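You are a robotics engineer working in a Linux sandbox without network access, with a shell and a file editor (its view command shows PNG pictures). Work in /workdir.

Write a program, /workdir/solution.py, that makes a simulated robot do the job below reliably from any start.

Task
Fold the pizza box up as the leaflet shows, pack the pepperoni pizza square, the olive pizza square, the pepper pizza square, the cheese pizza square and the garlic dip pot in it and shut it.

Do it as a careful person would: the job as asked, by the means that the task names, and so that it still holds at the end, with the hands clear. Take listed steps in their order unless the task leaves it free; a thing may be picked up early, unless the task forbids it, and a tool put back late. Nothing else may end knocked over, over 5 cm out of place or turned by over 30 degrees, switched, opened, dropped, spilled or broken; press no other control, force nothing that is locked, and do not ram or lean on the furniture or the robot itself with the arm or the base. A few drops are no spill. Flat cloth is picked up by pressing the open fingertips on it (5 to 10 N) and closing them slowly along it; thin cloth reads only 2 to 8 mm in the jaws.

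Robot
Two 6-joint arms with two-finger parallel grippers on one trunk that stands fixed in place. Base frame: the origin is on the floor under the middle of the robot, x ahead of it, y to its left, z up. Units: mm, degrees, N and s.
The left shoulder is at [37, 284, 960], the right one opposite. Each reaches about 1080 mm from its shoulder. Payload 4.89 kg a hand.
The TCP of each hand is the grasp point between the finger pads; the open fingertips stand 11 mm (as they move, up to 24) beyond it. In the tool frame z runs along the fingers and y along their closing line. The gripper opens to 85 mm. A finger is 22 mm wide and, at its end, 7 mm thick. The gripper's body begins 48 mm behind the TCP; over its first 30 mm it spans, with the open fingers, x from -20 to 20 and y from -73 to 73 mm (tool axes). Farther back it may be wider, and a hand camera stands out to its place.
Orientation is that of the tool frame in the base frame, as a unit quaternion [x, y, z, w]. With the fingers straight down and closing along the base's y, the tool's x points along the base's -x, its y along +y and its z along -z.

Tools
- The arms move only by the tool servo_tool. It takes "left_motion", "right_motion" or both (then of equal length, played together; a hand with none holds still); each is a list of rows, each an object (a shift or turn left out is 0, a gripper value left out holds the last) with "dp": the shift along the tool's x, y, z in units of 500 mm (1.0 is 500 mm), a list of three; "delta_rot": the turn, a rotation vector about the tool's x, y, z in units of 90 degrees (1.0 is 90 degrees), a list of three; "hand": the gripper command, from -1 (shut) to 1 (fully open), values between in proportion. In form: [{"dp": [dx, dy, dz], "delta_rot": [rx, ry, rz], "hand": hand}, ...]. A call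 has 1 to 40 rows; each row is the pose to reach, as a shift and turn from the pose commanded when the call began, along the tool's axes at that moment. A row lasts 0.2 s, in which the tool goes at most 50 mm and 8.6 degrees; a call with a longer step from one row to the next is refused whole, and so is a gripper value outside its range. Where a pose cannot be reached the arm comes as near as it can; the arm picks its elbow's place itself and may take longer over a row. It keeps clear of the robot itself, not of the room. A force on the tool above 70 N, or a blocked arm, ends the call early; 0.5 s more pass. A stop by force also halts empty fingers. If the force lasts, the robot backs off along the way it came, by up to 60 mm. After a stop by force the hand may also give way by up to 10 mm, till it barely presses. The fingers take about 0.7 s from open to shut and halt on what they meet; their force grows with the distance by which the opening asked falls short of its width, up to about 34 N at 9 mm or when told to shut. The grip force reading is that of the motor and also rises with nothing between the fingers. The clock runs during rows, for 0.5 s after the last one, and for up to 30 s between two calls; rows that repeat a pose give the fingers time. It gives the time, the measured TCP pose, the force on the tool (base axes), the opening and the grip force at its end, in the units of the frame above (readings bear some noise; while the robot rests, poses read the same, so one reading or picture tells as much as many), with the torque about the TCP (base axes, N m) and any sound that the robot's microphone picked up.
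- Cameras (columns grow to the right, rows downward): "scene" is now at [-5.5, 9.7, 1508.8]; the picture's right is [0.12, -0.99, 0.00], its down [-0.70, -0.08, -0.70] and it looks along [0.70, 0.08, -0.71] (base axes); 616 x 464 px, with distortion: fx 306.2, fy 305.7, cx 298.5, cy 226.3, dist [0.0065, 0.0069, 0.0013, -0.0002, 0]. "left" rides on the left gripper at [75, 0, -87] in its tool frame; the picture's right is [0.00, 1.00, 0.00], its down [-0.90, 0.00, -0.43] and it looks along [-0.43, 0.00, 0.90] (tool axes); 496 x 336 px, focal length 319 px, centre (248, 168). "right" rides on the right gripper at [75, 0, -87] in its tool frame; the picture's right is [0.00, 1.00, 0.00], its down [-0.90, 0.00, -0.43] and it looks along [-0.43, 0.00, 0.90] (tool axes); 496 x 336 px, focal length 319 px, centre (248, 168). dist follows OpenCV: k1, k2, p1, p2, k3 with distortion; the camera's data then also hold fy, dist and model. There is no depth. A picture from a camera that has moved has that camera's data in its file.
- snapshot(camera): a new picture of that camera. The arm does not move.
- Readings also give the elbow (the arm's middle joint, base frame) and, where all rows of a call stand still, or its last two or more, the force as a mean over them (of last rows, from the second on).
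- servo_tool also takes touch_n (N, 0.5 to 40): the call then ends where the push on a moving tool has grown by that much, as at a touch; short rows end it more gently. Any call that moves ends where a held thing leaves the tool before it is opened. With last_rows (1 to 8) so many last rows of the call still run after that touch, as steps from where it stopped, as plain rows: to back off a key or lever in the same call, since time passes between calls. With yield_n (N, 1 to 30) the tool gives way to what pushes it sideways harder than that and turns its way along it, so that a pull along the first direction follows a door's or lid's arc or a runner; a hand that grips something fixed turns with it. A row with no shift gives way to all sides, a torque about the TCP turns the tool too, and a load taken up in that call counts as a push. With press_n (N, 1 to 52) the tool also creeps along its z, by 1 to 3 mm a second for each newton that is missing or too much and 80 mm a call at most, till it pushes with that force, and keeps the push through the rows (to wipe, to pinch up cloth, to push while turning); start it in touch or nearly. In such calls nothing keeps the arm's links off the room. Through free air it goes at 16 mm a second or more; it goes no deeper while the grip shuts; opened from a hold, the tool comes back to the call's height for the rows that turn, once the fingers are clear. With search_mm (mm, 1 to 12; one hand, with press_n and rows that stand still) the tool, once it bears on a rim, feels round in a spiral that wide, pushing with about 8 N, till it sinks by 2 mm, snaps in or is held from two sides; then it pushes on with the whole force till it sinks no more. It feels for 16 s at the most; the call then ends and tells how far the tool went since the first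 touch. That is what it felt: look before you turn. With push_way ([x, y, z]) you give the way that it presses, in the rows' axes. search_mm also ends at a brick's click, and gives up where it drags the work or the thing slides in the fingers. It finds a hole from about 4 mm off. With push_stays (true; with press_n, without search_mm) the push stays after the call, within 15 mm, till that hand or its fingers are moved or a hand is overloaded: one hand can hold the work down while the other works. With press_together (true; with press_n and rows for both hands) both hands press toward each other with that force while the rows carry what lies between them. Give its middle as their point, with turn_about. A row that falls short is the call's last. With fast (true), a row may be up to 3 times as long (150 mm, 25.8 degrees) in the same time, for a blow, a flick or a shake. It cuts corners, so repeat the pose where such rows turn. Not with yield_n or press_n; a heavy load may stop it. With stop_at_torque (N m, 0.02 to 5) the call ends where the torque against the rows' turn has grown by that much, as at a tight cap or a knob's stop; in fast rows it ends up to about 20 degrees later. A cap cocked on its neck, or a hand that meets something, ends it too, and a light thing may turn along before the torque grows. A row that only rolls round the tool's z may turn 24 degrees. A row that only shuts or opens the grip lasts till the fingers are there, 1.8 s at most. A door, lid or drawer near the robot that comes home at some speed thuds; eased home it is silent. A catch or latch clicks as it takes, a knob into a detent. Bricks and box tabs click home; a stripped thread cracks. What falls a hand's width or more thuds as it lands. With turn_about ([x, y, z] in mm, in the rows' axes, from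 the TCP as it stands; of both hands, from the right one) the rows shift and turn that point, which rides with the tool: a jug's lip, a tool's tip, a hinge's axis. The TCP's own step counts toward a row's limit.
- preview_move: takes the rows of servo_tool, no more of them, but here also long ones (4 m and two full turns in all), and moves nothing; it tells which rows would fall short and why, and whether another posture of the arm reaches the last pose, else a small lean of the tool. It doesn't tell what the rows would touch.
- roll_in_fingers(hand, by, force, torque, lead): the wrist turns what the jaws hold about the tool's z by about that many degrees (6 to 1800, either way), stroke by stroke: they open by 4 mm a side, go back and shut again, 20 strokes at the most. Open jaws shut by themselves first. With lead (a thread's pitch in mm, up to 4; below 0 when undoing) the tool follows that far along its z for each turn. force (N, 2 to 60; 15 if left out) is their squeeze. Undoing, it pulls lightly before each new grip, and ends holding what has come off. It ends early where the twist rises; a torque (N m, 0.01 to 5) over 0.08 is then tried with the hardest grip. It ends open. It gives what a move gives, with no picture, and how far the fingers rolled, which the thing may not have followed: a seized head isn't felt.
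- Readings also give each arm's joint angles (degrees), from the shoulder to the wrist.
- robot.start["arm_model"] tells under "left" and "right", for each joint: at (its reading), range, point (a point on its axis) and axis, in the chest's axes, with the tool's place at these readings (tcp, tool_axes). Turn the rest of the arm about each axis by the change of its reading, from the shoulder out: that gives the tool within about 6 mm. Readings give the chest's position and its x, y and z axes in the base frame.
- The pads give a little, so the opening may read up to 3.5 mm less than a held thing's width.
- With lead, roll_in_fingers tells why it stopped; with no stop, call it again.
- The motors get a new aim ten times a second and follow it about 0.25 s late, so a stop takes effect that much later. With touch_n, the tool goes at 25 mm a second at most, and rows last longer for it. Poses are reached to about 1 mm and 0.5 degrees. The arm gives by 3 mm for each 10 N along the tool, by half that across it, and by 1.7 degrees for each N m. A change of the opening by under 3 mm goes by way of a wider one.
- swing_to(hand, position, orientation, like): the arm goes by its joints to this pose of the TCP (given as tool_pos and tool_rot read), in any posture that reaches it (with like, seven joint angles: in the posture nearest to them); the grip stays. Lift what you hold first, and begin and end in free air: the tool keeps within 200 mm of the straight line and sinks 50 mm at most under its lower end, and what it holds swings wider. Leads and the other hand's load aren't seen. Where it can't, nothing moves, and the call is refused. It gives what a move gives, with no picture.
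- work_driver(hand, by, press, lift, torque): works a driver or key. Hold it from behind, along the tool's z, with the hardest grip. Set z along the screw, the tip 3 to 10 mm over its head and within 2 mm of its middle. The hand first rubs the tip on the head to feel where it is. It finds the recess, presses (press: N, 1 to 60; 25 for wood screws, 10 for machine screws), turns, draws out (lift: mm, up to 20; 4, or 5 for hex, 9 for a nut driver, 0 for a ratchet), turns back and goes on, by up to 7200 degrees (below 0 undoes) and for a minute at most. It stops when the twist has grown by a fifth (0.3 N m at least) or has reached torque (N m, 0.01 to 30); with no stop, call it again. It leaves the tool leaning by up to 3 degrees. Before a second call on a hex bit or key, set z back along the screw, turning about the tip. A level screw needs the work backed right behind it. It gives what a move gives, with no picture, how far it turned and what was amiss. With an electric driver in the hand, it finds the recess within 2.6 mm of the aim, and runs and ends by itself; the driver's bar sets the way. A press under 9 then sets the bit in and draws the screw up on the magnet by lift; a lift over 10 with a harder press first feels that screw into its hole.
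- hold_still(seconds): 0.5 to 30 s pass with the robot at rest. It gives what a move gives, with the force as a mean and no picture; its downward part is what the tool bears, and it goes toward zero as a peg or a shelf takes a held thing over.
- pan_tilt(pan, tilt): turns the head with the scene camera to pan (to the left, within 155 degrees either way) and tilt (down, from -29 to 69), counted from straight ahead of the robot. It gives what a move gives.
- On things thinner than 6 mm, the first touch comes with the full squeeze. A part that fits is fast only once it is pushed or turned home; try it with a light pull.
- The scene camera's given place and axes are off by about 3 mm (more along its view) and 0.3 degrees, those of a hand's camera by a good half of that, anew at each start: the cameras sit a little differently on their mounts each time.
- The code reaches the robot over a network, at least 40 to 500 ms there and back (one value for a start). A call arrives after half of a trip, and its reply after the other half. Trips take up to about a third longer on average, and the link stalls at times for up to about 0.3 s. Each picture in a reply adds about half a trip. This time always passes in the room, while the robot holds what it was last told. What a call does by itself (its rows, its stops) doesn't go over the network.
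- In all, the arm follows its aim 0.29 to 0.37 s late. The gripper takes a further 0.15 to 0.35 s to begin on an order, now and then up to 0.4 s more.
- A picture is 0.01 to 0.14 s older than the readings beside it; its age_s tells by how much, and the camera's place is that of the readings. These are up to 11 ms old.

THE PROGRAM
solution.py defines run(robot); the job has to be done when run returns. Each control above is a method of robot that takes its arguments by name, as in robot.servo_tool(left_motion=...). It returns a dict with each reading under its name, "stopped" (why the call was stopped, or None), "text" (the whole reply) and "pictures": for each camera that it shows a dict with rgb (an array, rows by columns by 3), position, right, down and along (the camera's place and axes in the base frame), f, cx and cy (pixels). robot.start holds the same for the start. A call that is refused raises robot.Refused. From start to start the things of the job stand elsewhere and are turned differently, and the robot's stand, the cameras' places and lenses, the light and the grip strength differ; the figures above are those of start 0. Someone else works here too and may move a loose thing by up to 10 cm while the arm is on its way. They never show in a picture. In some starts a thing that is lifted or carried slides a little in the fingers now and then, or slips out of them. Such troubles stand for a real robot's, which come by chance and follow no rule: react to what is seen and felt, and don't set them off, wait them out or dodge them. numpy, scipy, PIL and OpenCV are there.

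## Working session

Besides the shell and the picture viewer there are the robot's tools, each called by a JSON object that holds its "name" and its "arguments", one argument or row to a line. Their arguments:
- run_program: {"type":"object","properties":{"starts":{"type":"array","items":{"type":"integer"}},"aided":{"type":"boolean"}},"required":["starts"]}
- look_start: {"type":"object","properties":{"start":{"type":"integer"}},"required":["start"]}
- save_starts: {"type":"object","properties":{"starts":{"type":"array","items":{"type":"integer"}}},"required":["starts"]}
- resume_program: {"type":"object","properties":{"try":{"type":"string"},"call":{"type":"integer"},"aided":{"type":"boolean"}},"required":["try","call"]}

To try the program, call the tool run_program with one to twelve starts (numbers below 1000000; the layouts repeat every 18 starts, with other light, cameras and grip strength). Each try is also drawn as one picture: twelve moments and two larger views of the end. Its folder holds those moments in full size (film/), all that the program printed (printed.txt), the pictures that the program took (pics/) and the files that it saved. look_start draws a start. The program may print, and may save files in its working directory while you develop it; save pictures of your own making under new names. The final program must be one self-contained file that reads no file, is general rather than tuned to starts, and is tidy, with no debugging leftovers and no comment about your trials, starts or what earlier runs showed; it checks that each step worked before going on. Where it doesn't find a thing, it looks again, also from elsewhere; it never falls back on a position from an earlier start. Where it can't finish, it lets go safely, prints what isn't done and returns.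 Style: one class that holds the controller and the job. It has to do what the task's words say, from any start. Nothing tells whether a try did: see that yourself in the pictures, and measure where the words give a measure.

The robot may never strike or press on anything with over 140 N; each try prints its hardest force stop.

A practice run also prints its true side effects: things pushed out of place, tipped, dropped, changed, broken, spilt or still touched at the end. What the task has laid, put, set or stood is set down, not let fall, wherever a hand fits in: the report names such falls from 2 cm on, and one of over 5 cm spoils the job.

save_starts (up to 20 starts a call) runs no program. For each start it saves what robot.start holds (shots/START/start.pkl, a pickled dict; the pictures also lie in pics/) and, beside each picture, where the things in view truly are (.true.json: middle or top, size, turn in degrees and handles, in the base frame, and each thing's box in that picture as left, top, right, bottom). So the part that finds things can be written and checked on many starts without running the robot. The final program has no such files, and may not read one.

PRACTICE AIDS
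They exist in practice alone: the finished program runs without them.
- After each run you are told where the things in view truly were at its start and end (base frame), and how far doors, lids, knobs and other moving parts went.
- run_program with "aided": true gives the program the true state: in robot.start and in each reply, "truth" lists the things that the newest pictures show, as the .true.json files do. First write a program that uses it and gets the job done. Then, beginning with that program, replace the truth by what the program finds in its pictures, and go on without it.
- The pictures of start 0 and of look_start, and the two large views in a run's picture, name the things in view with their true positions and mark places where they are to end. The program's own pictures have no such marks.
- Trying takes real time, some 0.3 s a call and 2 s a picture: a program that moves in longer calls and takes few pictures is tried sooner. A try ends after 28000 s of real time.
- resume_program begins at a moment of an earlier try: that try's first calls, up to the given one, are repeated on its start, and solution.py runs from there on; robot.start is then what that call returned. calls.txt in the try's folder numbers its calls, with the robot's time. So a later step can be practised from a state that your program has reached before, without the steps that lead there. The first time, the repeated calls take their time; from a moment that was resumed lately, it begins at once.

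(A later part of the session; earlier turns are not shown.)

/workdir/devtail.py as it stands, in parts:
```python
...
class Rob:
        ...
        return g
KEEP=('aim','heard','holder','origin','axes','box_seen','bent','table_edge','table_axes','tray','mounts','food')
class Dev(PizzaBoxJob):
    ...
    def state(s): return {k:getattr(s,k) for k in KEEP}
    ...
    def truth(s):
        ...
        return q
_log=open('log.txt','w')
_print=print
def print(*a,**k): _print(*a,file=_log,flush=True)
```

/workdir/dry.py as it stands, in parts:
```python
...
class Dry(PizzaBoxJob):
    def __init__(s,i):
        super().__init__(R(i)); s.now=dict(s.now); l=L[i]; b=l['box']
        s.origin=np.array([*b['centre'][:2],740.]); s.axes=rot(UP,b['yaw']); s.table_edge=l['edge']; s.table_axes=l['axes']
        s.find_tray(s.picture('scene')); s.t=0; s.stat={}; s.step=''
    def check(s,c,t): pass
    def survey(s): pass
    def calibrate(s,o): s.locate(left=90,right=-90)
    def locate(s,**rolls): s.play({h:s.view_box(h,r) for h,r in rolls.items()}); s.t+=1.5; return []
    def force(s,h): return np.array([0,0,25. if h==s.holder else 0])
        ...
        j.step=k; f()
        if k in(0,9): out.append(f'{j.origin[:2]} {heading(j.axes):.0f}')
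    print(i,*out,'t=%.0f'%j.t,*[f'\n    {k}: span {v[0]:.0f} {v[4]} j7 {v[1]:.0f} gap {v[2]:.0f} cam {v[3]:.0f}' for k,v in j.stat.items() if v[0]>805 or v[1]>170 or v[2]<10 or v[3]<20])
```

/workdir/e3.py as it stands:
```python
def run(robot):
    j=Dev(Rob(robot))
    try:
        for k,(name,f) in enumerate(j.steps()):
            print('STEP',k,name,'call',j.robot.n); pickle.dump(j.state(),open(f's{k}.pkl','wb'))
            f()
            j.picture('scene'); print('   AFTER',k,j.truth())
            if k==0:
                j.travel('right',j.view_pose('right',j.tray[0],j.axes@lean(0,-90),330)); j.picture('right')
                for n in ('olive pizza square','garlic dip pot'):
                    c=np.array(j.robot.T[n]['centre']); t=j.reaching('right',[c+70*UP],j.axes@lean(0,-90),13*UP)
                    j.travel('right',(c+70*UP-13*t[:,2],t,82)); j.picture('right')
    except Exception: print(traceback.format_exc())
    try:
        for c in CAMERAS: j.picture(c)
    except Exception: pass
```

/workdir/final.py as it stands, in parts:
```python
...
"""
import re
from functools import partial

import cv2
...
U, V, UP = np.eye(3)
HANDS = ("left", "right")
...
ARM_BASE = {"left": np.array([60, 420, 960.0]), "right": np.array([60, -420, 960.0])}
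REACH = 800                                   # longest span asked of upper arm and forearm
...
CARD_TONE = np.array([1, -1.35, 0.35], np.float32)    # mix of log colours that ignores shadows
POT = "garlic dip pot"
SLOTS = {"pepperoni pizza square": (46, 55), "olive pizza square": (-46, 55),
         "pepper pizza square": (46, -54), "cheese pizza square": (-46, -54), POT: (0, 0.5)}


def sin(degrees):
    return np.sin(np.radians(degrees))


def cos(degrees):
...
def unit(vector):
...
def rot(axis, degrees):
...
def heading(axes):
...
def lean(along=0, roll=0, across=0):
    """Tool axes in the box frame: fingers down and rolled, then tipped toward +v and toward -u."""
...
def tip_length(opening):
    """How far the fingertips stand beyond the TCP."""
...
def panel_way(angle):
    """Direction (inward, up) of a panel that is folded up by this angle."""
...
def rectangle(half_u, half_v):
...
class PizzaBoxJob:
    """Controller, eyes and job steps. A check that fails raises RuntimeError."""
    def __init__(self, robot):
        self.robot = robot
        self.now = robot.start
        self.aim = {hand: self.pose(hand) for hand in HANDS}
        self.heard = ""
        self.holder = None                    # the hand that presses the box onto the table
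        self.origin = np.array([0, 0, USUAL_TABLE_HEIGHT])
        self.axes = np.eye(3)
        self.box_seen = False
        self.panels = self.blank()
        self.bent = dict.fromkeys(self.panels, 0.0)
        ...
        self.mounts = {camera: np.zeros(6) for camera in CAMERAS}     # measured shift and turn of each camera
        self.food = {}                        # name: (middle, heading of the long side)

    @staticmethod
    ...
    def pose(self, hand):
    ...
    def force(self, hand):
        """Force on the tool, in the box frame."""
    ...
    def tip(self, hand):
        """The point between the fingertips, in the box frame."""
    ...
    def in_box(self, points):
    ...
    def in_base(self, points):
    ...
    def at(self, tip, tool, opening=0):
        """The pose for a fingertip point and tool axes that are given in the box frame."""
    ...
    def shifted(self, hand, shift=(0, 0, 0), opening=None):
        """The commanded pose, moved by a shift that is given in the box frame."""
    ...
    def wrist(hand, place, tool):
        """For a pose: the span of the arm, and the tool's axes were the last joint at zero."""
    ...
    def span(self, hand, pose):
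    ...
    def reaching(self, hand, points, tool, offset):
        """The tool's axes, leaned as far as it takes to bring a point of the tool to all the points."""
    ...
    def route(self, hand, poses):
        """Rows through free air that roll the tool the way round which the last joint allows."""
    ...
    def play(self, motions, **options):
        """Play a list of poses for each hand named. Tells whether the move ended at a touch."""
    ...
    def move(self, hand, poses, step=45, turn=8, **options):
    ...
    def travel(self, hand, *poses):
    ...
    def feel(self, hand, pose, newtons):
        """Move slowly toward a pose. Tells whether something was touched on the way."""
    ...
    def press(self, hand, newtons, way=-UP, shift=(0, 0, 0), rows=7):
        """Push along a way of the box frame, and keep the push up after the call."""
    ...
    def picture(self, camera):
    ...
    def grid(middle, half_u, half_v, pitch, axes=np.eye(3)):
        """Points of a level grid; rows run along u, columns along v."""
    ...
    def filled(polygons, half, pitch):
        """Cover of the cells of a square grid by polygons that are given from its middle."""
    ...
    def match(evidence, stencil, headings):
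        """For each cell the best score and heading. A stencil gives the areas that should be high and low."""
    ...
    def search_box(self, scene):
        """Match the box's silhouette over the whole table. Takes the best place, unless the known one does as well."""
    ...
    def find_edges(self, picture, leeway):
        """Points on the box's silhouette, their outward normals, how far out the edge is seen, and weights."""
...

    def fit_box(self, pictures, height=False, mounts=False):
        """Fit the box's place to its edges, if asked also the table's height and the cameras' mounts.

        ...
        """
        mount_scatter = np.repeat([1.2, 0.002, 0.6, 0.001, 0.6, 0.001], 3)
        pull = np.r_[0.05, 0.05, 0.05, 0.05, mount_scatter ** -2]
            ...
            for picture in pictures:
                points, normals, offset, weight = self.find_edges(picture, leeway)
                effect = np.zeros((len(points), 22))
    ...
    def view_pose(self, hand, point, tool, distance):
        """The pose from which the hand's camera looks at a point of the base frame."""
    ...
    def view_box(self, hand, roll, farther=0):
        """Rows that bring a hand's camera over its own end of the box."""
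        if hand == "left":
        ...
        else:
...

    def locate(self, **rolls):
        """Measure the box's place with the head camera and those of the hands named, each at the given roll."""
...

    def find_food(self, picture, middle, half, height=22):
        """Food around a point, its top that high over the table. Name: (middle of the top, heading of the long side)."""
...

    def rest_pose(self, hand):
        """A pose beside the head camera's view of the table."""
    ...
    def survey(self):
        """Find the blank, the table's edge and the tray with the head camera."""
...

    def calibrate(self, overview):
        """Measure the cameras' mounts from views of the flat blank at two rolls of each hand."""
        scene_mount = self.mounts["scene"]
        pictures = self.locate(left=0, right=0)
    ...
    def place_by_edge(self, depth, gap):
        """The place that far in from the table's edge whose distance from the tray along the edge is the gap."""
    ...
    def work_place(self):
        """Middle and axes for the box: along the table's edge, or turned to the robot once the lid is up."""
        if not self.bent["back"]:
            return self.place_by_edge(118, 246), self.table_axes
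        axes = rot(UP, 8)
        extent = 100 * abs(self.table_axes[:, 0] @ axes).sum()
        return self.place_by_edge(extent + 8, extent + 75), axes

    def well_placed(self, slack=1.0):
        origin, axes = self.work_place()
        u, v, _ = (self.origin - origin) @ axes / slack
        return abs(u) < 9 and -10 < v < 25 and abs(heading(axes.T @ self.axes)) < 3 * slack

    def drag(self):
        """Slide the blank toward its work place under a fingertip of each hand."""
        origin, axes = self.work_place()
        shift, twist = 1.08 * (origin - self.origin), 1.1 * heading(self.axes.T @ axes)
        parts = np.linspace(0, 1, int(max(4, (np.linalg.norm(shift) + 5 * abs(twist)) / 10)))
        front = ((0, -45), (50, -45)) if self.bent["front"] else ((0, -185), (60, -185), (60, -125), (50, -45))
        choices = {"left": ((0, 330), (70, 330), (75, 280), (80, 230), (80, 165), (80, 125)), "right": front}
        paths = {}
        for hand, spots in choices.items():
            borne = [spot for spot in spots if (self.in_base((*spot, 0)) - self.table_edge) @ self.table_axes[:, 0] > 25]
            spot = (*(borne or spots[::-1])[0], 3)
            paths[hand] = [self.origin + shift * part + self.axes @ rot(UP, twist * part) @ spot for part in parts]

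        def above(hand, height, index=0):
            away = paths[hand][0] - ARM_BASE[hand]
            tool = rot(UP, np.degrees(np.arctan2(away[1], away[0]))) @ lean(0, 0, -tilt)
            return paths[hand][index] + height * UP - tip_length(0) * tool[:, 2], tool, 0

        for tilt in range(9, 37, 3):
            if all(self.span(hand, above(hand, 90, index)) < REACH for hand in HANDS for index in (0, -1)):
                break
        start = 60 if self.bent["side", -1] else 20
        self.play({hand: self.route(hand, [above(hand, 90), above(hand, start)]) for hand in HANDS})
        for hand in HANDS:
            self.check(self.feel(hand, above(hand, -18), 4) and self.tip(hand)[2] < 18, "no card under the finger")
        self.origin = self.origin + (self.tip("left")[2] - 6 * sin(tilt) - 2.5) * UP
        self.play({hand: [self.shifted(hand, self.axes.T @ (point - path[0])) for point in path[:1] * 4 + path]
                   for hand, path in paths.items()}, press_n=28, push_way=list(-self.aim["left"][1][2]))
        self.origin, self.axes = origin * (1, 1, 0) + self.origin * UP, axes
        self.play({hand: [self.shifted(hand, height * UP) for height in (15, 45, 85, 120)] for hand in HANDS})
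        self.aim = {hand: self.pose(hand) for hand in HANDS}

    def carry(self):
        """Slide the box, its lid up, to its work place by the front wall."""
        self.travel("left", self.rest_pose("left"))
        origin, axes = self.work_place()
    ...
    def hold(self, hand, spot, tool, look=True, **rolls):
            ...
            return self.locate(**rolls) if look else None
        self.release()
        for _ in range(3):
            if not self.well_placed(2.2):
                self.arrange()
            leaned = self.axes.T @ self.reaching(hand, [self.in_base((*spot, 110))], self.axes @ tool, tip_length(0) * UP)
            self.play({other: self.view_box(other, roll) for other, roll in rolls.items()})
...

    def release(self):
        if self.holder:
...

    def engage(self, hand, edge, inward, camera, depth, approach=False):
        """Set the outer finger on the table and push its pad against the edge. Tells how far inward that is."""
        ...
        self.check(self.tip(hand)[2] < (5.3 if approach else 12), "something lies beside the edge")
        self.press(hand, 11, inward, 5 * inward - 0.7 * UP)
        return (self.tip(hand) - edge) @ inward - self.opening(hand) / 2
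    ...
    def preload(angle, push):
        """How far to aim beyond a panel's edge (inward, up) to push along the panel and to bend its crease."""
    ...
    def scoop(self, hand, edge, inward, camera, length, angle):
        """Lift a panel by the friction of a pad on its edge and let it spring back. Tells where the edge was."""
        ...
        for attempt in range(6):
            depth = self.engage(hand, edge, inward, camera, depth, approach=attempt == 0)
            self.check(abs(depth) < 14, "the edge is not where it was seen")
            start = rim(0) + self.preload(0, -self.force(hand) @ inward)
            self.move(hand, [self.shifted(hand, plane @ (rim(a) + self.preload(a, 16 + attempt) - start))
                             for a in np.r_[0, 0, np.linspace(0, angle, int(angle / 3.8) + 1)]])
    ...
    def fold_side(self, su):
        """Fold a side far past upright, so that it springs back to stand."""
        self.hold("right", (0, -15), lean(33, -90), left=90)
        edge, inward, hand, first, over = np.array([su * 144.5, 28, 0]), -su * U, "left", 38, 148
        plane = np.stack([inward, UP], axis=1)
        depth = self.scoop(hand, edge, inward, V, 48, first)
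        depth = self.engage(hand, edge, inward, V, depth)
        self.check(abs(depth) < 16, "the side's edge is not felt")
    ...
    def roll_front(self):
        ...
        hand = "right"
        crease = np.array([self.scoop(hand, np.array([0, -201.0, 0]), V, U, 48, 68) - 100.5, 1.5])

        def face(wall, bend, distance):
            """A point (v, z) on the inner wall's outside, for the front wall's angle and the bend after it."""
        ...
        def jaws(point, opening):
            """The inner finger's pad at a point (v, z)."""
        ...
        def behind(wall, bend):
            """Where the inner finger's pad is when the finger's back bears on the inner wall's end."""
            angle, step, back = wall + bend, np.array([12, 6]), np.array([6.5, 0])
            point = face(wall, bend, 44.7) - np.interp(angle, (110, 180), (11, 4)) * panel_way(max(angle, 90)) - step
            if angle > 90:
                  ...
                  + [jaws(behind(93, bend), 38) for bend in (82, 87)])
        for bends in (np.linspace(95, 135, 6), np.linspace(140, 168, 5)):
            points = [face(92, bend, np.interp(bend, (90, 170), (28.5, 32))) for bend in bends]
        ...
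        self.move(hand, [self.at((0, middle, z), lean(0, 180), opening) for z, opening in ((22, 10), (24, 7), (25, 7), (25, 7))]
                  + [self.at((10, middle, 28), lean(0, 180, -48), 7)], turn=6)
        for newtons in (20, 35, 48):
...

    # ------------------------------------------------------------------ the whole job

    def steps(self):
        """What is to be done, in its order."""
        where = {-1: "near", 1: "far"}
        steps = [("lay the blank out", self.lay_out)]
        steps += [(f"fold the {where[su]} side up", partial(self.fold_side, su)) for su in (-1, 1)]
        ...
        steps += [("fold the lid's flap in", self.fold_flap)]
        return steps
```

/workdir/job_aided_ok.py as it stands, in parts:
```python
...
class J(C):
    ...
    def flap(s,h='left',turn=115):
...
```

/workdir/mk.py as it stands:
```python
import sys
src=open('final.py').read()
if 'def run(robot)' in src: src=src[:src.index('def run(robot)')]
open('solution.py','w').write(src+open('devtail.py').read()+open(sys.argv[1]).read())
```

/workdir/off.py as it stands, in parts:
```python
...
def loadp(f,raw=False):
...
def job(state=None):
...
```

```bash
cd /workdir && python - <<'E'
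s=open('final.py').read()
a=s.index("    def find_food("); b=s.index("    def rest_pose(self, hand):")
new='''    def tone_map(self, picture, middle, half, height):
        """A level patch that high over the table: points, tone, and where there is light enough to tell."""
        points = self.grid(middle * (1, 1, 0) + (self.origin[2] + height) * UP, half, half, 1.5)
        colours = self.colours(picture, points)
        return points, colours @ CARD_TONE, colours[..., 1] > np.percentile(picture["log"][..., 1], 95) - 2.6

    def find_squares(self, picture, middle, half, raised):
        """Pizza squares by their rim of sauce."""
        def rim(angle):
            inner, cheese, sauce = (self.filled([rectangle(33 - inset, 26 - inset) @ rot(UP, angle)[:2, :2].T], 48, 1.5)
                                    for inset in (8, 4.2, 1.2))
            return sauce - cheese, cheese - inner

        points, tone, lit = self.tone_map(picture, middle, half, 20.5 + raised)
        ridges = np.clip(cv2.morphologyEx(tone, cv2.MORPH_TOPHAT, np.ones((7, 7))) / 0.3, 0, 1)
        score, angle = self.match(ridges * lit, rim, np.arange(-90, 90, 3))
        squares = {}
        while score.max() > 0.27:
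            best = np.unravel_index(score.argmax(), score.shape)
            squares.setdefault(self.topping(picture, points[best], angle[best]) + " pizza square", (points[best], angle[best]))
            score[np.linalg.norm(points - points[best], axis=-1) < 45] = 0
        return squares

    def topping(self, picture, middle, angle):
        """What lies on a square's cheese: red discs, green rings, dark rings or nothing."""
        colours = self.colours(picture, self.grid(middle, 26, 19, 1, rot(UP, angle)))
        tone = colours @ CARD_TONE
        dark, green = (cv2.morphologyEx(layer, cv2.MORPH_BLACKHAT, np.ones((7, 7))).mean() for layer in (colours[..., 0], tone))
        self.shares = dict(a=np.mean(tone - np.percentile(tone, 25) > 0.3), b=dark, c=green)
        if np.mean(tone - np.percentile(tone, 25) > 0.3) > 0.15:
            return "pepperoni"
        return "cheese" if dark < 0.04 else "pepper" if green > 0.45 * dark else "olive"

    def find_pot(self, picture, middle, half, raised):
        """The dip pot by its green lid."""
        circle = np.stack([cos(np.arange(360)), sin(np.arange(360))], axis=1)
        lid, outer = (self.filled([radius * circle], 36, 1.5) for radius in (24.5, 30))
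        points, tone, lit = self.tone_map(picture, middle, half, 23.5 + raised)
        green = np.clip((np.median(picture["log"] @ CARD_TONE) - tone) / 0.25, 0, 1) * lit
        score, _ = self.match(cv2.morphologyEx(green, cv2.MORPH_CLOSE, np.ones((5, 5))), lambda _: (lid, outer - lid), [0])
        return {POT: (points.reshape(-1, 3)[score.argmax()], None)} if score.max() > 0.4 else {}

    def find_food(self, picture, middle, half, raised=0):
        """The food around a point. Name: (middle of the top, heading of the long side)."""
        return {**self.find_squares(picture, middle, half, raised), **self.find_pot(picture, middle, half, raised)}

'''
open('final.py','w').write(s[:a]+new+s[b:])
E
cat > f2.py <<'E'
from off import *
S=collections.defaultdict(list); E=collections.defaultdict(list)
for k in (18,22,30,32,33,47):
    fs=sorted(glob.glob(f'runs/036_start{k}/p*_right.pkl'))
    n1=int([l for l in open(f'runs/036_start{k}/log.txt') if l.startswith('STEP 1 ')][0].split()[-1])
    fs=[f for f in fs if int(f.split('/p')[-1][:3])<=n1][-3:]
    TT=loadp(fs[0])[2]
    for i,f in enumerate(fs):
        p,st,T=loadp(f); j=job(st)
        F=j.find_food(p,j.tray[0],210)
        for n,(m,a) in F.items():
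            near=min(SLOTS,key=lambda q:np.linalg.norm(m[:2]-TT[q]['centre'][:2]))
            if near!=n: print('WRONG',k,i,n,near)
            E[i,n==POT].append(m[:2]-TT[near]['centre'][:2])
            if n!=POT: j.topping(p,m,a); S[near].append(list(j.shares.values()))
        if i==0: print(k,len(F),end='; ')
for n in S: print('\n',n,*[np.round(np.array(S[n])[:,c]*100).astype(int) for c in range(3)],end='')
for n in E: print('\n',n,np.mean(E[n],0),np.std(E[n],0),end='')
E
python f2.py
```

```text
WRONG 18 0 olive pizza square pepper pizza square
18 4; WRONG 18 2 olive pizza square cheese pizza square
WRONG 22 0 olive pizza square pepper pizza square
22 4; WRONG 22 1 pepper pizza square pepperoni pizza square
30 5; WRONG 30 2 olive pizza square cheese pizza square
32 4; WRONG 32 2 olive pizza square cheese pizza square
33 4; WRONG 33 2 olive pizza square pepper pizza square
47 5; 
 pepperoni pizza square [44 44  5 45 42 45 42 45 34 45] [3 3 8 3 2 2 5 2 4 2] [4 5 4 5 4 5 4 5 3 4]
 cheese pizza square [0 0 0 0 0 0 0 0 2 0 0 0 0 0 0 0 0] [ 1  1  5  1  2  3  1  1 17  1  1  5  1  1  2  1  1] [0 1 1 0 1 1 0 1 3 0 1 1 0 1 1 1 1]
 pepper pizza square [0 0 0 0 0 0 0 0] [11 27 11 27 13 27 20 12] [ 4 14  5 16  6 17  7  7]
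 olive pizza square [0 0 0 0 0 0 0 0 0 0] [16 16 18 18 11 13 11 14 10 16] [2 1 1 2 1 1 1 2 1 2]
 (0, False) [ 0.2 -0.8] [0.7 1.1]
 (0, True) [0.2 0.1] [0.6 0.9]
 (1, False) [2.2 0.7] [8.  5.7]
 (2, False) [ 0.  -0.4] [0.4 0.7]
 (2, True) [0.  0.1] [0.9 0.2]
```

```bash
cd /workdir && cp final.py final_v1.py && python - <<'E'
s=open('final.py').read()
def cut(a,b,new):
    global s
    i=s.index(a); k=s.index(b,i); s=s[:i]+new+s[k:]
def rep(a,b):
    global s
    assert s.count(a)==1,(a,s.count(a)); s=s.replace(a,b)

rep('''SLOTS = {"pepperoni pizza square": (46, 55), "olive pizza square": (-46, 55),
         "pepper pizza square": (46, -54), "cheese pizza square": (-46, -54), POT: (0, 0.5)}
''','''SLOTS = {"pepperoni pizza square": (44, 56), "olive pizza square": (-44, 56),
         "pepper pizza square": (44, -54), "cheese pizza square": (-44, -54), POT: (0, 1)}

Food = namedtuple("Food", "name top heading")         # middle of its top, heading of its long side
''')
rep("import re\n","import re\nfrom collections import namedtuple\n")
rep("        self.food = {}                        # name: (middle, heading of the long side)\n","        self.carrying = False                 # the right hand holds food\n")

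# ---- foot lines
rep('''    def fit_box(self, pictures''','''    def find_feet(self, picture, leeway):
        """Like find_edges, for the lines inside the box where the dim walls meet the bright floor."""
        lines = [((su * 95, -86), (su * 95, 88), -su * U) for su in (-1, 1)] + [((-88, -93), (88, -93), V)]
        lines += [((su * 44, 94.5), (su * 88, 94.5), -V) for su in (-1, 1)]
        points, inward = [], []
        for start, end, way in lines:
            count = int(np.linalg.norm(np.subtract(end, start)) / 3)
            points += list(np.linspace((*start, 3), (*end, 3), count))
            inward += [way] * count
        points, inward = np.array(points), np.array(inward)
        sight = self.in_box(picture["position"]) - points
        pitch = np.linalg.norm(sight, axis=1) / picture["f"]
        at_rim = points + sight * 48 / sight[:, 2:]
        seen = (np.sum((at_rim - points) * inward, axis=1) > 3.5 * pitch) & (abs(at_rim[:, :2]).max(axis=1) < 93)
        points, inward, sight = self.in_base(points), inward @ self.axes.T, unit(sight) @ self.axes.T
        for hand in set(HANDS) - {picture["camera"]}:
            place, tool = self.pose(hand)
            for back, radius in ((-10, 25), (30, 45), (70, 65), (130, 65), (190, 65), (250, 90)):
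                seen &= np.linalg.norm(np.cross(place - back * tool[:, 2] - points, sight), axis=1) > radius
        if seen.sum() < 10:
            return points[:0], points[:0], pitch[:0], pitch[:0]
        points, inward, sight, pitch = points[seen], inward[seen], sight[seen], pitch[seen]

        pixel = np.median(pitch)
        reach = int(2 * leeway / pixel) + 1
        across = np.arange(-reach - 8, reach + 9) * pixel / 2
        light = self.colours(picture, points[:, None] + inward[:, None] * across[:, None])[..., 1]
        rise = gaussian_filter1d(np.exp(light - light.max(axis=1, keepdims=True)), 1.5, axis=1, order=1)[:, 8:-8] * 6
        peak, each = rise.argmax(axis=1), np.arange(len(points))
        good = ((rise[each, peak] > 0.12) & (peak > 0) & (peak < 2 * reach)
                & (light.min(axis=1) > np.percentile(picture["log"][..., 1], 95) - 2.6))
        return points[good], inward[good], across[peak + 8][good], 1 / (0.5 + 0.5 * pitch[good])

    def fit_box(self, pictures''')
rep("points, normals, offset, weight = self.find_edges(picture, leeway)","points, normals, offset, weight = find(picture, leeway)")
rep("        mount_scatter = ","        find = self.find_feet if self.bent[\"back\"] else self.find_edges\n        mount_scatter = ")
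cut('''        """Rows that bring a hand's camera over its own end''',"    def locate(",'''        """Rows that bring a hand's camera over its own end of the blank, or straight over the folded box."""
        if self.bent["back"]:
            spot, distance, tool = (0, 0, 0), 340, lean(-25, -90) if hand == "left" else lean(25, 90)
        elif hand == "left":
            spot, distance, tool = (0, 250, 0), 330, lean(0, roll)
        else:
            spot, distance, tool = (0, -140, 0), 310, lean(0, roll)
        return self.route(hand, [self.view_pose(hand, self.in_base(spot), self.axes @ tool, distance + farther)])

''')

# ---- food as a list
cut("        squares = {}\n","            score[np.linalg.norm(points - points[best]",'''        squares = []
        while score.max() > 0.27:
            best = np.unravel_index(score.argmax(), score.shape)
            squares.append(Food(self.topping(picture, points[best], angle[best]) + " pizza square", points[best], angle[best]))
''')
cut("        self.shares = ","        if np.mean(tone - np.percentile","")
rep('''"cheese" if dark < 0.04 else "pepper" if green > 0.45 * dark else "olive"''','''"cheese" if dark < 0.075 else "pepper" if green > 0.26 * dark else "olive"''')
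rep("return {POT: (points.reshape(-1, 3)[score.argmax()], None)} if score.max() > 0.4 else {}","return [Food(POT, points.reshape(-1, 3)[score.argmax()], None)] if score.max() > 0.4 else []")
cut('''        """The food around a point.''',"    def rest_pose",'''        """The food that is seen within that distance of a point, lying on the table or raised above it."""
        return self.find_squares(picture, middle, half, raised) + self.find_pot(picture, middle, half, raised)

''')

# ---- placing
cut("    def well_placed(","    def release(self)",'''    def well_placed(self, slack=1.0):
        """Whether the box is at its work place. It has nothing to be moved by until its near side stands."""
        origin, axes = self.work_place()
        u, v, _ = (self.origin - origin) @ axes / slack
        return not self.bent["side", -1] or (abs(u) < 8 and -10 < v < 20 and abs(heading(axes.T @ self.axes)) < 3 * slack)

    def carry(self):
        """Slide the box to its work place by its near side."""
        def grip(height, opening):
            slope = self.bent["side", -1]
            return self.at((-96.5 - height * cos(slope), 0, height), lean(0, 90, slope - 90), opening)

        self.travel("left", grip(120, 44), grip(64, 44))
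        self.check(not self.feel("left", grip(27, 44), 3), "the fingers met the box")
        self.move("left", [grip(27, opening) for opening in (30, 15, 0, 0, 0, 0)])
        self.check(1.5 < self.opening("left") < 8, "the side is not in the fingers")
        self.origin, self.axes = self.work_place()
        self.move("left", [grip(28, 0)], step=14, turn=3)
        self.move("left", [grip(28, opening) for opening in (15, 30, 40, 40)])
        self.rise("left", 110)

    def arrange(self):
        """Move the box until it lies where both hands can work on it."""
        self.travel("right", self.rest_pose("right"))
        for _ in range(4):
            self.locate(left=90)
            if self.well_placed():
                return
            self.carry()
        self.check(False, "the box does not slide into place")

    def hold(self, hand, spot, tool, look=True, **rolls):
        """Have a hand press the box's floor down, and measure the box with the other, whose roll is given."""
        if self.holder == hand and self.well_placed(2):
            return self.locate(**rolls) if look else None
        for _ in range(3):
            self.release()
            if not self.well_placed(2):
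                self.arrange()
            leaned = self.axes.T @ self.reaching(hand, [self.in_base((*spot, 110))], self.axes @ tool, tip_length(0) * UP)
            self.play({other: self.view_box(other, roll) for other, roll in rolls.items()})
            self.travel(hand, self.at((*spot, 110), leaned), self.at((*spot, 60), leaned))
            self.holder = hand
            if self.feel(hand, self.at((*spot, -8), leaned), 5) and self.tip(hand)[2] < 14:
                self.press(hand, 31, shift=1.5 * unit(self.in_box(ARM_BASE[hand]) * (1, 1, 0)))
            self.locate(**rolls)
            if self.force(hand)[2] > 15 and np.linalg.norm(self.tip(hand)[:2] - spot) < 14 and self.well_placed(2):
                return
        self.check(False, "the box cannot be held down")

''')
rep("return self.place_by_edge(118, 246), self.table_axes","return self.place_by_edge(114, 246), self.table_axes")
rep('''    def calibrate(self, overview):
        """Measure the cameras' mounts from views of the flat blank at two rolls of each hand."""
        scene_mount''','''    def look_round(self):
        """Find the things, and measure the cameras' mounts from views of the blank at two rolls of each hand."""
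        overview = self.survey()
        scene_mount''')
rep('''steps = [("lay the blank out", self.lay_out)]''','''steps = [("find the blank and the tray", self.look_round)]''')

# ---- scoop
rep("def engage(self, hand, edge, inward, camera, depth, approach=False):","def engage(self, hand, edge, inward, camera, depth, newtons, approach=False):")
rep('''        self.press(hand, 11, inward, 5 * inward - 0.7 * UP)''','''        self.press(hand, newtons, inward, 5 * inward + max(-0.7, 1.2 - self.tip(hand)[2]) * UP, rows=9)''')
rep("camera, depth, approach=attempt == 0)","camera, depth, 16, approach=attempt == 0)")
rep("self.preload(a, 16 + attempt)","self.preload(a, 18 + attempt)")
rep("depth = self.engage(hand, edge, inward, V, depth)","depth = self.engage(hand, edge, inward, V, depth, 11)")

# ---- front
rep('''        crease = np.array([self.scoop(hand, np.array([0, -201.0, 0]), V, U, 48, 68) - 100.5, 1.5])
''','''        self.scoop(hand, np.array([0, -201.0, 0]), V, U, 48, 68)
        crease = np.array([-100.5, 1.5])
''')
cut("            point = face(wall, bend, 44.7)","        for bends in (",'''            overlap = np.interp(angle, (25, 45, 70, 110, 180), (11, 19, 17, 11, 4))
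            point = face(wall, bend, 44.7) - overlap * panel_way(max(angle, 90)) - step
            if angle > 90:
                point += panel_way(angle - 90) * max(0, (step - back) @ panel_way(angle - 90))
            return np.array([point[0], max(point[1], 2.5)])

        bend_at = partial(np.interp, xp=(0, 5, 20, 45, 65, 92), fp=(40, 45, 52, 57, 66, 78))
        self.move(hand, [jaws(behind(0, 20) + step, 0) for step in ((-8, 30), (-6, 0), (-2, 0))]
                  + [jaws(behind(0, bend), 0) for bend in (26, 32, 37)]
                  + [jaws(behind(wall, bend_at(wall)), 0) for wall in (0, 2, 5, 9, 14, 20, 26, 32, 38, 45)])
        self.move(hand, [jaws(behind(wall, bend_at(wall)), opening)
                         for wall, opening in zip(np.linspace(50, 92, 8), np.linspace(0, 36, 8))]
                  + [jaws(behind(93, bend), 38) for bend in (82, 87, 87, 87, 87)])
        self.check(self.force(hand)[2] > 1.8, "the front wall slipped off the finger")
''')
rep("self.at((10, middle, 28), lean(0, 180, -48), 7)","self.at((0, middle, 28), lean(0, 180, -54), 7)")
rep('''        if not self.well_placed(2.2):
            self.release()
''','''        self.release()
        self.arrange()
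''')

# ---- packing and shutting
cut("    # ------------------------------------------------------------------ the whole job","    def steps(",'''    # ------------------------------------------------------------------ packing

    def look_for_food(self, point, half, distance):
        """Look at a spot with the right hand's camera, over the fingers, and tell the food around it."""
        self.travel("right", self.view_pose("right", point + 0.1 * distance * self.axes[:, 1], self.axes @ lean(0, -90), distance))
        return self.find_food(self.picture("right"), point, half)

    def in_the_box(self, food):
        return abs(self.in_box(food.top)[:2]).max() < 100

    def follow_box(self):
        """Measure the box from where the hands are. Gives the right hand's picture."""
        pictures = [self.picture("scene"), self.picture("right")]
        self.search_box(pictures[0])
        self.fit_box(pictures)
        return pictures[1]

    def contents(self):
        """The food in the box."""
        self.travel("right", self.view_pose("right", self.in_base((0, 15, 0)), self.axes @ lean(0, -90), 320))
        return list(filter(self.in_the_box, self.find_food(self.follow_box(), self.origin, 130)))

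    def in_slot(self, food, name):
        """Whether the food lies in the slot of that name, clear of the other slots and of the lid's wings and flap."""
        off = abs(self.in_box(food.top)[:2] - SLOTS[name])
        if POT in (food.name, name):
            return food.name == name and off.max() < 30
        return off[0] < 6 and off[1] < 6 and abs(sin(food.heading - heading(self.axes))) < sin(9)

    def seek(self, name):
        """Find a thing outside the box: on the tray, else around it. Failing that, another of its shape will do."""
        middle, (across, along, _) = self.tray[0], self.axes.T
        spots = (middle, (middle + self.origin) / 2, middle + 150 * across, middle - 150 * across, middle - 150 * along,
                 self.origin + 200 * across, self.origin - 160 * across)
        others = []
        for spot in spots:
            seen = [food for food in self.look_for_food(spot, 230, 360) if not self.in_the_box(food)]
            others += [food for food in seen if POT not in (food.name, name)]
            for food in seen:
                if food.name == name:
                    return food
        self.check(others, f"the {name} is not found")
        return others[0]

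    def grasp(self, food, slot):
        """Tool axes for taking the food and for setting it down, leaned alike about the line of the jaws."""
        away = food.top - ARM_BASE["right"]
        first = np.degrees(np.arctan2(-away[0], away[1])) if food.name == POT else food.heading
        for tilt in range(0, 41, 4):
            put = self.axes @ lean(tilt, -90)
            for take in (rot(UP, first + turn) @ lean(tilt, -90) for turn in (0, 180)):
                ends = [(point + 60 * UP - 20 * tool[:, 2], tool) for point, tool in ((food.top, take), (self.in_base((*slot, 20)), put))]
                if (all(self.span("right", end) < REACH for end in ends)
                        and abs(heading(self.wrist("right", *ends[0])[1].T @ take)) < 160):
                    return self.axes.T @ take, lean(tilt, -90), 11 + 9 * sin(tilt)
        self.check(False, f"the {food.name} is out of reach")

    def pick(self, food, slot):
        """Look at the food from close by and take it. Gives the tool axes and fingertip height for its slot."""
        hand, width = "right", 50 if food.name == POT else 66

        def around(lift, opening):
            return self.at((*self.in_box(food.top)[:2], height + lift), take, width)[:2] + (opening,)

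        for _ in range(3):
            take, put, height = self.grasp(food, slot)
            self.travel(hand, around(80, 85))
            near = [seen for seen in self.find_food(self.picture(hand), food.top, 150) if (seen.name == POT) == (food.name == POT)]
            self.check(near, f"the {food.name} is gone")
            expected, food = food, min(near, key=lambda seen: np.linalg.norm(seen.top - food.top) - 60 * (seen.name == food.name))
            if np.linalg.norm(food.top - expected.top) < 12:
                break
        take, put, height = self.grasp(food, slot)
        wide = width + (8 if self.in_the_box(food) else 15)
        self.move(hand, [around(55, wide)] + [around(55 if self.in_the_box(food) else 25, wide)] * 2)
        self.check(not self.feel(hand, around(0, wide), 3), "the fingers met something beside the food")
        self.move(hand, [around(0, width - 5)] * 5)
        self.check(abs(self.opening(hand) - width) < 3.5, f"the {food.name} is not in the fingers")
        self.carrying = True
        return put, height

    def place(self, slot, tool, height):
        """Carry what the right hand holds low over the table and the front wall, and set it down in a slot."""
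        hand, width = "right", self.opening("right")

        def over(spot, lift):
            return self.at((*spot, height - 1 + lift), tool, width)[:2] + (None,)

        def still_held():
            self.carrying = self.opening(hand) > width - 2.5
            self.check(self.carrying, "the food slipped out of the fingers")

        start = self.tip(hand)[:2]
        self.move(hand, [self.shifted(hand, lift * UP) for lift in (12, 36)], step=15)
        still_held()
        if abs(start).max() > 190:
            self.travel(hand, over(start * 150 / abs(start).max(), 36))
            still_held()
        if abs(start).max() > 100:
            self.move(hand, [self.shifted(hand, 26 * UP)])
        self.travel(hand, over(slot, 62))
        for _ in range(3):
            still_held()
            before = self.in_base((*slot, 0))
            picture = self.follow_box()
            if np.linalg.norm(self.in_base((*slot, 0)) - before) < 8:
                break
            self.travel(hand, over(slot, 62))
        held = [self.in_box(food.top)[1] - self.tip(hand)[1] for food in self.find_food(picture, self.in_base(self.tip(hand)), 60, 62)]
        spot = slot[0], slot[1] - next((off for off in held if abs(off) < 15), 0)
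        self.move(hand, [over(spot, 52)])
        self.check(self.feel(hand, over(spot, -8), 2.5) and self.tip(hand)[2] < height + 11, "the food does not go down into its place")
        self.move(hand, [self.shifted(hand, opening=width + 8)] * 3)
        self.carrying = False
        self.move(hand, [self.shifted(hand, lift * UP) for lift in (12, 40, 75)], step=20)
        self.aim[hand] = self.pose(hand)

    def pack(self, name):
        """Fill the slots up to that of the thing named, and put right what lies askew in the box."""
        due = list(SLOTS)[:list(SLOTS).index(name) + 1]
        self.travel("left", self.rest_pose("left"))
        for _ in range(5):
            inside = self.contents()
            if not self.well_placed(2.5):
                self.arrange()
                self.travel("left", self.rest_pose("left"))
                continue
            free = [slot for slot in due if not any(self.in_slot(food, slot) for food in inside)]
            if not free:
                return
            strays = [(np.linalg.norm(self.in_box(food.top)[:2] - SLOTS[slot]), slot, food) for food in inside for slot in free
                      if (food.name == POT) == (slot == POT) and not any(self.in_slot(food, other) for other in due)]
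            _, slot, food = min(strays, key=lambda stray: stray[0]) if strays else (0, free[0], self.seek(free[0]))
            self.place(SLOTS[slot], *self.pick(food, SLOTS[slot]))
        self.check(False, f"the {name} does not stay in its place")

    # ------------------------------------------------------------------ shutting

    def horn(self, v, z):
        """The right fingers, shut and leaned toward the lid, with the upper corner of their tips at a point."""
        return self.at((0, v - 11 * cos(25), z + 11 * sin(25)), lean(25, -90))

    def behind_lid(self, wall, lid, tilt, opening, distance, gap=0):
        """The left hand's upper finger on the lid's outside, that far from the lid's crease."""
        slope = wall + lid
        across = panel_way(180 - tilt)
        clear = 1.5 + gap + max(0, 6.5 * across @ panel_way(slope + 90))
        point = (-101.5, 1.5) + 48 * panel_way(wall) + distance * panel_way(slope) + clear * panel_way(slope - 90)
        depth, height = point - across * opening / 2
        return self.at((0, -depth, height), lean(-tilt), opening)

    def shut(self):
        """Swing the lid over, its wings inside the sides, and slide its flap down behind the front wall."""
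        self.arrange()
        self.travel("right", self.horn(-150, 90), self.horn(-130, 30))
        self.travel("left", self.at((0, 330, 290), lean(-30)), self.at((0, 350, 150), lean(-60)))
        self.move("left", [self.behind_lid(33, 18, 60, 0, 50, 35)])
        self.move("right", [self.horn(-104, 30)], step=10)
        stages = np.array([(33, 18, 60, 0, 50, 12), (40, 24, 58, 0, 50, 0), (58, 30, 50, 0, 50, 0), (76, 35, 40, 10, 50, 0),
                           (89, 40, 30, 40, 52, 0), (91, 50, 24, 58, 58, 0), (91, 62, 20, 68, 64, 0), (91, 73, 18, 72, 67, 0)])
        self.move("left", [self.behind_lid(*(np.interp(part, range(8), column) for column in stages.T))
                           for part in np.linspace(0, 7, 22)])
        self.move("right", [self.horn(-122, 32), self.horn(-125, 54), self.horn(-105, 54)], step=20)
        self.move("right", [self.horn(-85, 54)], step=4)
        self.press("left", 18, rows=13)
        self.move("right", [self.horn(-99, 54)], step=1)
        self.move("right", [self.horn(-110, 56), self.horn(-110, 105), self.horn(-60, 105)], step=20)
        self.feel("right", self.horn(-60, 40), 12)
        self.check(self.tip("right")[2] < 60, "the flap did not go in behind the front wall")
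        self.aim["left"] = self.pose("left")
        self.move("left", [self.shifted("left", lift * UP, 82) for lift in (0, 0, 0, 10, 30, 60, 100)])
        self.rise("right", 100)
        self.robot.hold_still(seconds=2)
        self.feel("right", self.horn(-60, 40), 2)
        self.check(self.tip("right")[2] < 63, "the lid does not stay shut")

    # ------------------------------------------------------------------ the whole job

''')
s=s.rstrip()
assert s.endswith("return steps")
s=s[:-len("return steps")]+'''steps += [(f"pack the {name}", partial(self.pack, name)) for name in SLOTS]
        return steps + [("shut the box", self.shut)]

    def let_go(self):
        """Set down what is carried, open the fingers and take both hands away from the work."""
        for hand in ("right", "left") if self.holder != "right" else HANDS:
            try:
                self.aim[hand] = self.pose(hand)
                if hand == "right" and self.carrying:
                    self.feel(hand, self.shifted(hand, (2 - self.tip(hand)[2]) * UP), 3)
                    self.carrying = False
                if self.tip(hand)[2] < 260:
                    opening = min(85, self.opening(hand) + 10)
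                    back = -self.aim[hand][1][:, 2] @ self.axes
                    self.move(hand, [self.shifted(hand, distance * back, opening) for distance in (2, 2, 2, 15, 40, 70)])
                    self.rise(hand, 200)
                self.travel(hand, self.rest_pose(hand))
            except (RuntimeError, self.robot.Refused) as trouble:
                print(f"The {hand} hand could not draw back fully: {trouble}.")
        self.holder = None

    def attempt(self, name, step):
        """Try a step up to three times, letting go and looking again after each failure. Tells whether it worked."""
        for again in range(3):
            try:
                if again and self.box_seen:
                    self.locate(left=90)
                step()
                return True
            except (RuntimeError, self.robot.Refused) as trouble:
                print(f"Could not {name}: {trouble}.")
                self.let_go()
        return False

    def run(self):
        steps = self.steps()
        while steps and self.attempt(*steps[0]):
            steps.pop(0)
        if steps:
            print("Not done:", "; ".join(name for name, _ in steps))
        else:
            self.let_go()
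            print("The box is folded, packed and shut.")


def run(robot):
    PizzaBoxJob(robot).run()
'''
open('final.py','w').write(s)

d=open('devtail.py').read()
d=d.replace("'mounts','food')","'mounts','carrying')")
d=d.replace("_log=open(",'''    def find_food(s,p,*a):
        F=super().find_food(p,*a); T=s.robot.fresh
        print('   FOOD',*[f"{f.name[:7]}{s.in_box(f.top)[:2]}"+('' if f.heading is None else '%.0f'%((f.heading-heading(s.axes)+90)%180-90))+(f" e{s.axes[:2,:2].T@(f.top[:2]-T[f.name]['centre'][:2])};" if f.name in T else ';') for f in F])
        return F
    def attempt(s,name,step):
        k=[n for n,_ in s.steps()].index(name)
        print('STEP',k,name,'call',s.robot.n); pickle.dump(s.state(),open(f's{k}.pkl','wb'))
        ok=super().attempt(name,step)
        if s.aided: s.picture('scene'); print('   AFTER',k,s.truth())
        return ok
    def check(s,c,t):
        if not c: print('   FAILED',t,'call',s.robot.n); _print(f"{s.now['time']:.0f}s #{s.robot.n} {t}"[:120])
        PizzaBoxJob.check(c,t)
    aided=property(lambda s:bool(s.robot.T))
_log=open(''')
open('devtail.py','w').write(d)
open('e4.py','w').write('''def run(robot):
    j=Dev(Rob(robot))
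    try: j.run()
    except Exception: print(traceback.format_exc()); _print(traceback.format_exc()[-300:])
''')
d=open('dry.py').read()
d=d.replace("    def survey(s): pass\n    def calibrate(s,o): s.locate(left=90,right=-90)\n",'''    def look_round(s): s.locate(left=0,right=0); s.locate(left=90,right=-90)
    def picture(s,c): return super().picture(c) if not hasattr(s,'t') else None
    def follow_box(s): pass
    def find_food(s,p,m,half,raised=0): return [] if raised else [f for f in s.things.values() if abs(f.top-m)[:2].max()<half]
    def pick(s,food,slot): s.held=food; return super().pick(food,slot)
    def place(s,slot,*a):
        super().place(slot,*a); s.things[s.held.name]=Food(s.held.name,s.in_base((*slot,22)),heading(s.axes))
''').replace("s.stat={}; s.step=''","s.stat={}; s.step=''; s.robot.hold_still=lambda **k:0\n        s.things={n:Food(n,np.array(l['T'][n]['centre'])+8*UP,(l['T'][n]['yaw']+180)%180-90) for n in SLOTS}")
d=d.replace("if k in(0,9)","if k in(2,9)")
open('dry.py','w').write(d)
E
python dry.py 2>&1 | tail -70
```

```text
0 [691.3 197.5] -1 [698.6 140.4] 8 t=590
1 [697. 205.] -0 [704.  147.3] 8 t=590
Traceback (most recent call last):
  File "/workdir/dry.py", line 50, in <module>
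    j.step=k; f()
              ~^^
  File "/workdir/final.py", line 1060, in pack
    self.place(SLOTS[slot], *self.pick(food, SLOTS[slot]))
                             ~~~~~~~~~^^^^^^^^^^^^^^^^^^^
  File "/workdir/dry.py", line 16, in pick
    def pick(s,food,slot): s.held=food; return super().pick(food,slot)
                                               ~~~~~~~~~~~~^^^^^^^^^^^
  File "/workdir/final.py", line 992, in pick
    take, put, height = self.grasp(food, slot)
    ^^^^^^^^^^^^^^^^^
TypeError: cannot unpack non-iterable NoneType object
```

```bash
cd /workdir && cat > g1.py <<'E'
from dry import *
for i in range(18):
    j=Dry(i); out=[]
    for n,f in j.things.items():
        if n==POT: continue
        r=[]
        for turn in (0,-90):
            sp=[j.span('right',(f.top+60*UP-20*t[:,2],t)) for t in (rot(UP,f.heading+turn)@lean(a,-90) for a in range(0,41,4))]
            ok=[a*4 for a,x in enumerate(sp) if x<800]; r.append(ok[0] if ok else 'X%.0f'%min(sp))
        if r[0]!=0: out.append(f'{n[:7]} {f.top[:2]} {f.heading:.0f} {r}')
    if out: print(i,*out)
E
python g1.py
```

```text
2 peppero [ 972. -151.] 12 ['X847', 12] olive p [958. -64.] 7 ['X831', 16]
10 peppero [ 965. -190.] -12 [20, 8] olive p [ 987. -105.] -17 [32, 24]
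11 pepper  [ 951. -183.] 1 [24, 8] cheese  [ 958. -270.] 7 ['X809', 4]
13 olive p [ 945. -197.] 1 [16, 4]
```

```bash
cd /workdir && python - <<'E'
s=open('final.py').read()
def cut(a,b,new):
    global s
    i=s.index(a); k=s.index(b,i); s=s[:i]+new+s[k:]
def rep(a,b):
    global s
    assert s.count(a)==1,(a,s.count(a)); s=s.replace(a,b)
cut('SLOTS = {','\n\ndef sin(','''SLOTS = {"pepperoni pizza square": (51, 49), "olive pizza square": (-51, 49),
         "pepper pizza square": (51, -47), "cheese pizza square": (-51, -47), POT: (0, 1)}

Food = namedtuple("Food", "name top heading")         # middle of its top, heading of its short side
''')
rep("rectangle(33 - inset, 26 - inset)","rectangle(26 - inset, 33 - inset)")
rep("self.grid(middle, 26, 19, 1, rot(UP, angle))","self.grid(middle, 19, 26, 1, rot(UP, angle))")
rep('''width = "right", 50 if food.name == POT else 66''','''width = "right", 50 if food.name == POT else 52''')
cut('''        away = food.top - ARM_BASE["right"]''','''        self.check(False, f"the {food.name} is out of reach")''','''        away = food.top - ARM_BASE["right"]
        first, last = (np.degrees(np.arctan2(-away[0], away[1])), -90) if food.name == POT else (food.heading, 0)
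        first = (first + 135) % 180 - 135
        for tilt in range(0, 41, 4):
            put = self.axes @ rot(UP, last) @ lean(tilt, -90)
            for take in (rot(UP, first + turn) @ lean(tilt, -90) for turn in (0, 180)):
                ends = [(point + 55 * UP, tool) for point, tool in ((food.top, take), (self.in_base((*slot, 20)), put))]
                if (all(self.span("right", (point - 20 * tool[:, 2], tool)) < REACH for point, tool in ends)
                        and abs(heading(self.wrist("right", *ends[0])[1].T @ take)) < 160):
                    return self.axes.T @ take, self.axes.T @ put, 11 + 9 * sin(tilt)
''')
cut("        held = [self.in_box(food.top)[1]","        self.move(hand, [over(spot, 52)])",'''        sideways, tip = unit(tool[:2, 0]), self.tip(hand)
        slid = [(self.in_box(food.top) - tip)[:2] @ sideways for food in self.find_food(picture, self.in_base(tip), 60, 62)]
        spot = slot - sideways * next((distance for distance in slid if abs(distance) < 15), 0)
''')
rep("return off[0] < 6 and off[1] < 6 and","return off.max() < 6 and")
open('final.py','w').write(s)
d=open('dry.py').read().replace("(l['T'][n]['yaw']+180)%180-90","l['T'][n]['yaw']"); open('dry.py','w').write(d)
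E
python dry.py 2>&1 | tail -70
```

```text
0 [691.3 197.5] -1 [698.6 140.4] 8 t=606
1 [697. 205.] -0 [704.  147.3] 8 t=604
2 [700.1 213.2] 0 [706.9 155. ] 8 t=605
3 [695.3 209.6] -0 [702.5 153.7] 8 t=604
4 [674.3 263.8] -44 [677.1 217.9] 8 t=596
5 [668.9 257. ] -46 [671.7 212.4] 8 t=611
6 [699.9 253.9] -1 [707.3 197.3] 8 t=609
7 [692.3 183.4] 0 [699.1 125. ] 8 t=606
8 [697.8 193.5] 0 [704.7 135.4] 8 t=606
9 [697.5 234.9] -1 [704.9 178.3] 8 t=608
10 [699.3 250.5] -0 [706.3 192.6] 8 t=609
11 [695.3 106.1] -0 [702.3  49.1] 8 t=606
12 [683.8 269.4] -45 [690.2 228. ] 8 t=616 
    8: span 808 l:scoop:26 j7 144 gap 85 cam 85
13 [693.9  85.2] 0 [700.8  27.7] 8 t=606
14 [744.3 113.6] 0 [751.2  55.4] 8 t=608
15 [694.2 283.3] -1 [701.5 226.2] 8 t=608 
    1: span 803 r:hold:687 j7 98 gap 41 cam 2
16 [739.  219.9] 1 [745.6 161.4] 8 t=605
17 [739.2 235.6] -0 [746.3 178.1] 8 t=605
```

```bash
cd /workdir && python - <<'E'
s=open('final.py').read()
def rep(a,b):
    global s
    assert s.count(a)==1,(a,s.count(a)); s=s.replace(a,b)
rep('''        self.hold("right", (0, -15), lean(33, -90), left=90)
        edge, inward, hand, first, over = np.array([su * 144.5, 28, 0]), -su * U, "left", 38, 148''','''        spot = (0, -15) if su > 0 else (-18, -55)
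        self.hold("right", spot, lean(33, -90), left=90)
        edge, inward, hand, first, over = np.array([su * 144.5, spot[1] + 43, 0]), -su * U, "left", 38, 148''')
rep('''        if self.holder == hand and self.well_placed(2):
            return self.locate(**rolls) if look else None
''','''        def holding():
            return self.force(hand)[2] > 15 and np.linalg.norm(self.tip(hand)[:2] - spot) < 16 and self.well_placed(2)

        if self.holder == hand and holding():
            return self.locate(**rolls) if look else None
''')
rep('''            if self.force(hand)[2] > 15 and np.linalg.norm(self.tip(hand)[:2] - spot) < 14 and self.well_placed(2):
''','''            if holding():
''')
open('final.py','w').write(s)
E
sed -i 's/v\[3\]<20/v[3]<32/' dry.py; python dry.py 2>&1 | grep -B1 span; python mk.py e4.py
```

```text
3 [695.3 209.6] -0 [702.5 153.7] 8 t=604 
    1: span 796 r:hold:688 j7 97 gap 31 cam 31
--
9 [697.5 234.9] -1 [704.9 178.3] 8 t=608 
    1: span 792 r:hold:688 j7 105 gap 30 cam 32
--
12 [683.8 269.4] -45 [690.2 228. ] 8 t=616 
    8: span 808 l:scoop:26 j7 144 gap 85 cam 85
--
15 [694.2 283.3] -1 [701.5 226.2] 8 t=608 
    1: span 796 r:hold:690 j7 98 gap 31 cam 17
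16 [739.  219.9] 1 [745.6 161.4] 8 t=605 
    1: span 791 r:hold:688 j7 94 gap 31 cam 26
17 [739.2 235.6] -0 [746.3 178.1] 8 t=605 
    12: span 797 r:place:1047 j7 142 gap 149 cam 29
```

```bash
cd /workdir && cat > g2.py <<'E'
from dry import *
for i in range(18):
    j=Dry(i); j.bent['back']=33; j.origin,j.axes=j.work_place(); out=[]
    for n,f in j.things.items():
        take,put,h=j.grasp(f,SLOTS[n]); out.append('%.0f'%np.degrees(np.arccos(-put[2,2])))
    r=[]
    for side in (0,5,8):
      for lift in (55,45):
        r.append(next(t for t in range(0,60,2) if j.span('right',(j.in_base((51,49,20+lift))-20*(T:=j.axes@lean(t,-90,-side))[:,2],T))<805))
    print(i,j.origin[:2],out,r)
E
python g2.py
```

```text
0 [698.6 140.4] ['8', '0', '0', '0', '0'] [6, 6, 0, 0, 0, 0]
1 [704.  147.3] ['12', '0', '0', '0', '0'] [10, 8, 2, 2, 0, 0]
2 [706.9 155. ] ['16', '16', '0', '0', '0'] [12, 12, 4, 4, 0, 0]
3 [702.5 153.7] ['12', '0', '0', '0', '0'] [10, 10, 2, 2, 0, 0]
4 [677.1 217.9] ['24', '0', '4', '0', '0'] [20, 20, 12, 12, 8, 8]
5 [671.7 212.4] ['20', '0', '0', '0', '0'] [16, 16, 10, 10, 6, 6]
6 [707.3 197.3] ['28', '0', '4', '0', '0'] [24, 22, 16, 16, 12, 10]
7 [699.1 125. ] ['4', '0', '0', '0', '4'] [2, 2, 0, 0, 0, 0]
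8 [704.7 135.4] ['8', '0', '0', '0', '0'] [6, 6, 0, 0, 0, 0]
9 [704.9 178.3] ['20', '0', '0', '0', '0'] [18, 16, 10, 10, 6, 6]
10 [706.3 192.6] ['24', '24', '4', '0', '0'] [22, 22, 14, 14, 10, 10]
11 [702.3  49.1] ['0', '0', '8', '4', '28'] [0, 0, 0, 0, 0, 0]
12 [690.2 228. ] ['28', '0', '8', '0', '4'] [26, 26, 18, 18, 14, 14]
13 [700.8  27.7] ['0', '4', '0', '0', '0'] [0, 0, 0, 0, 0, 0]
14 [751.2  55.4] ['4', '0', '0', '0', '0'] [2, 0, 0, 0, 0, 0]
15 [701.5 226.2] ['32', '4', '12', '0', '8'] [30, 30, 22, 22, 18, 18]
16 [745.6 161.4] ['32', '0', '12', '0', '12'] [28, 26, 18, 18, 14, 12]
17 [746.3 178.1] ['36', '0', '16', '0', '8'] [32, 32, 24, 22, 18, 18]
```

```bash
cd /workdir && python - <<'E'
s=open('final.py').read()
def rep(a,b):
    global s
    assert s.count(a)==1,(a,s.count(a)); s=s.replace(a,b)
rep("put = self.axes @ rot(UP, last) @ lean(tilt, -90)","put = self.axes @ rot(UP, last) @ lean(tilt, -90, -min(6, tilt / 2) * (slot[0] > 0))")
rep("extent + 75), axes","extent + 58), axes")
open('final.py','w').write(s)
E
python g2.py | cut -d'[' -f3 | tr -d "'" | tr '\n' ' '; python dry.py 2>&1 | grep -B1 span | grep -v "^--\|r:hold"|grep -B1 span; python mk.py e4.py
```

```text
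4, 0, 0, 0, 0]  4, 0, 0, 0, 0]  13, 16, 0, 0, 0]  4, 0, 0, 0, 0]  13, 0, 0, 0, 0]  9, 0, 0, 0, 0]  13, 0, 0, 0, 0]  0, 0, 0, 0, 4]  4, 0, 0, 0, 0]  9, 0, 0, 0, 0]  13, 24, 0, 0, 0]  0, 0, 9, 4, 28]  13, 0, 0, 0, 0]  0, 4, 0, 0, 0]  0, 0, 0, 0, 0]  21, 0, 4, 0, 8]  17, 0, 4, 0, 12]  21, 0, 9, 0, 8]  12 [683.8 269.4] -45 [678.1 216. ] 8 t=615 
    8: span 808 l:scoop:26 j7 144 gap 85 cam 85
```

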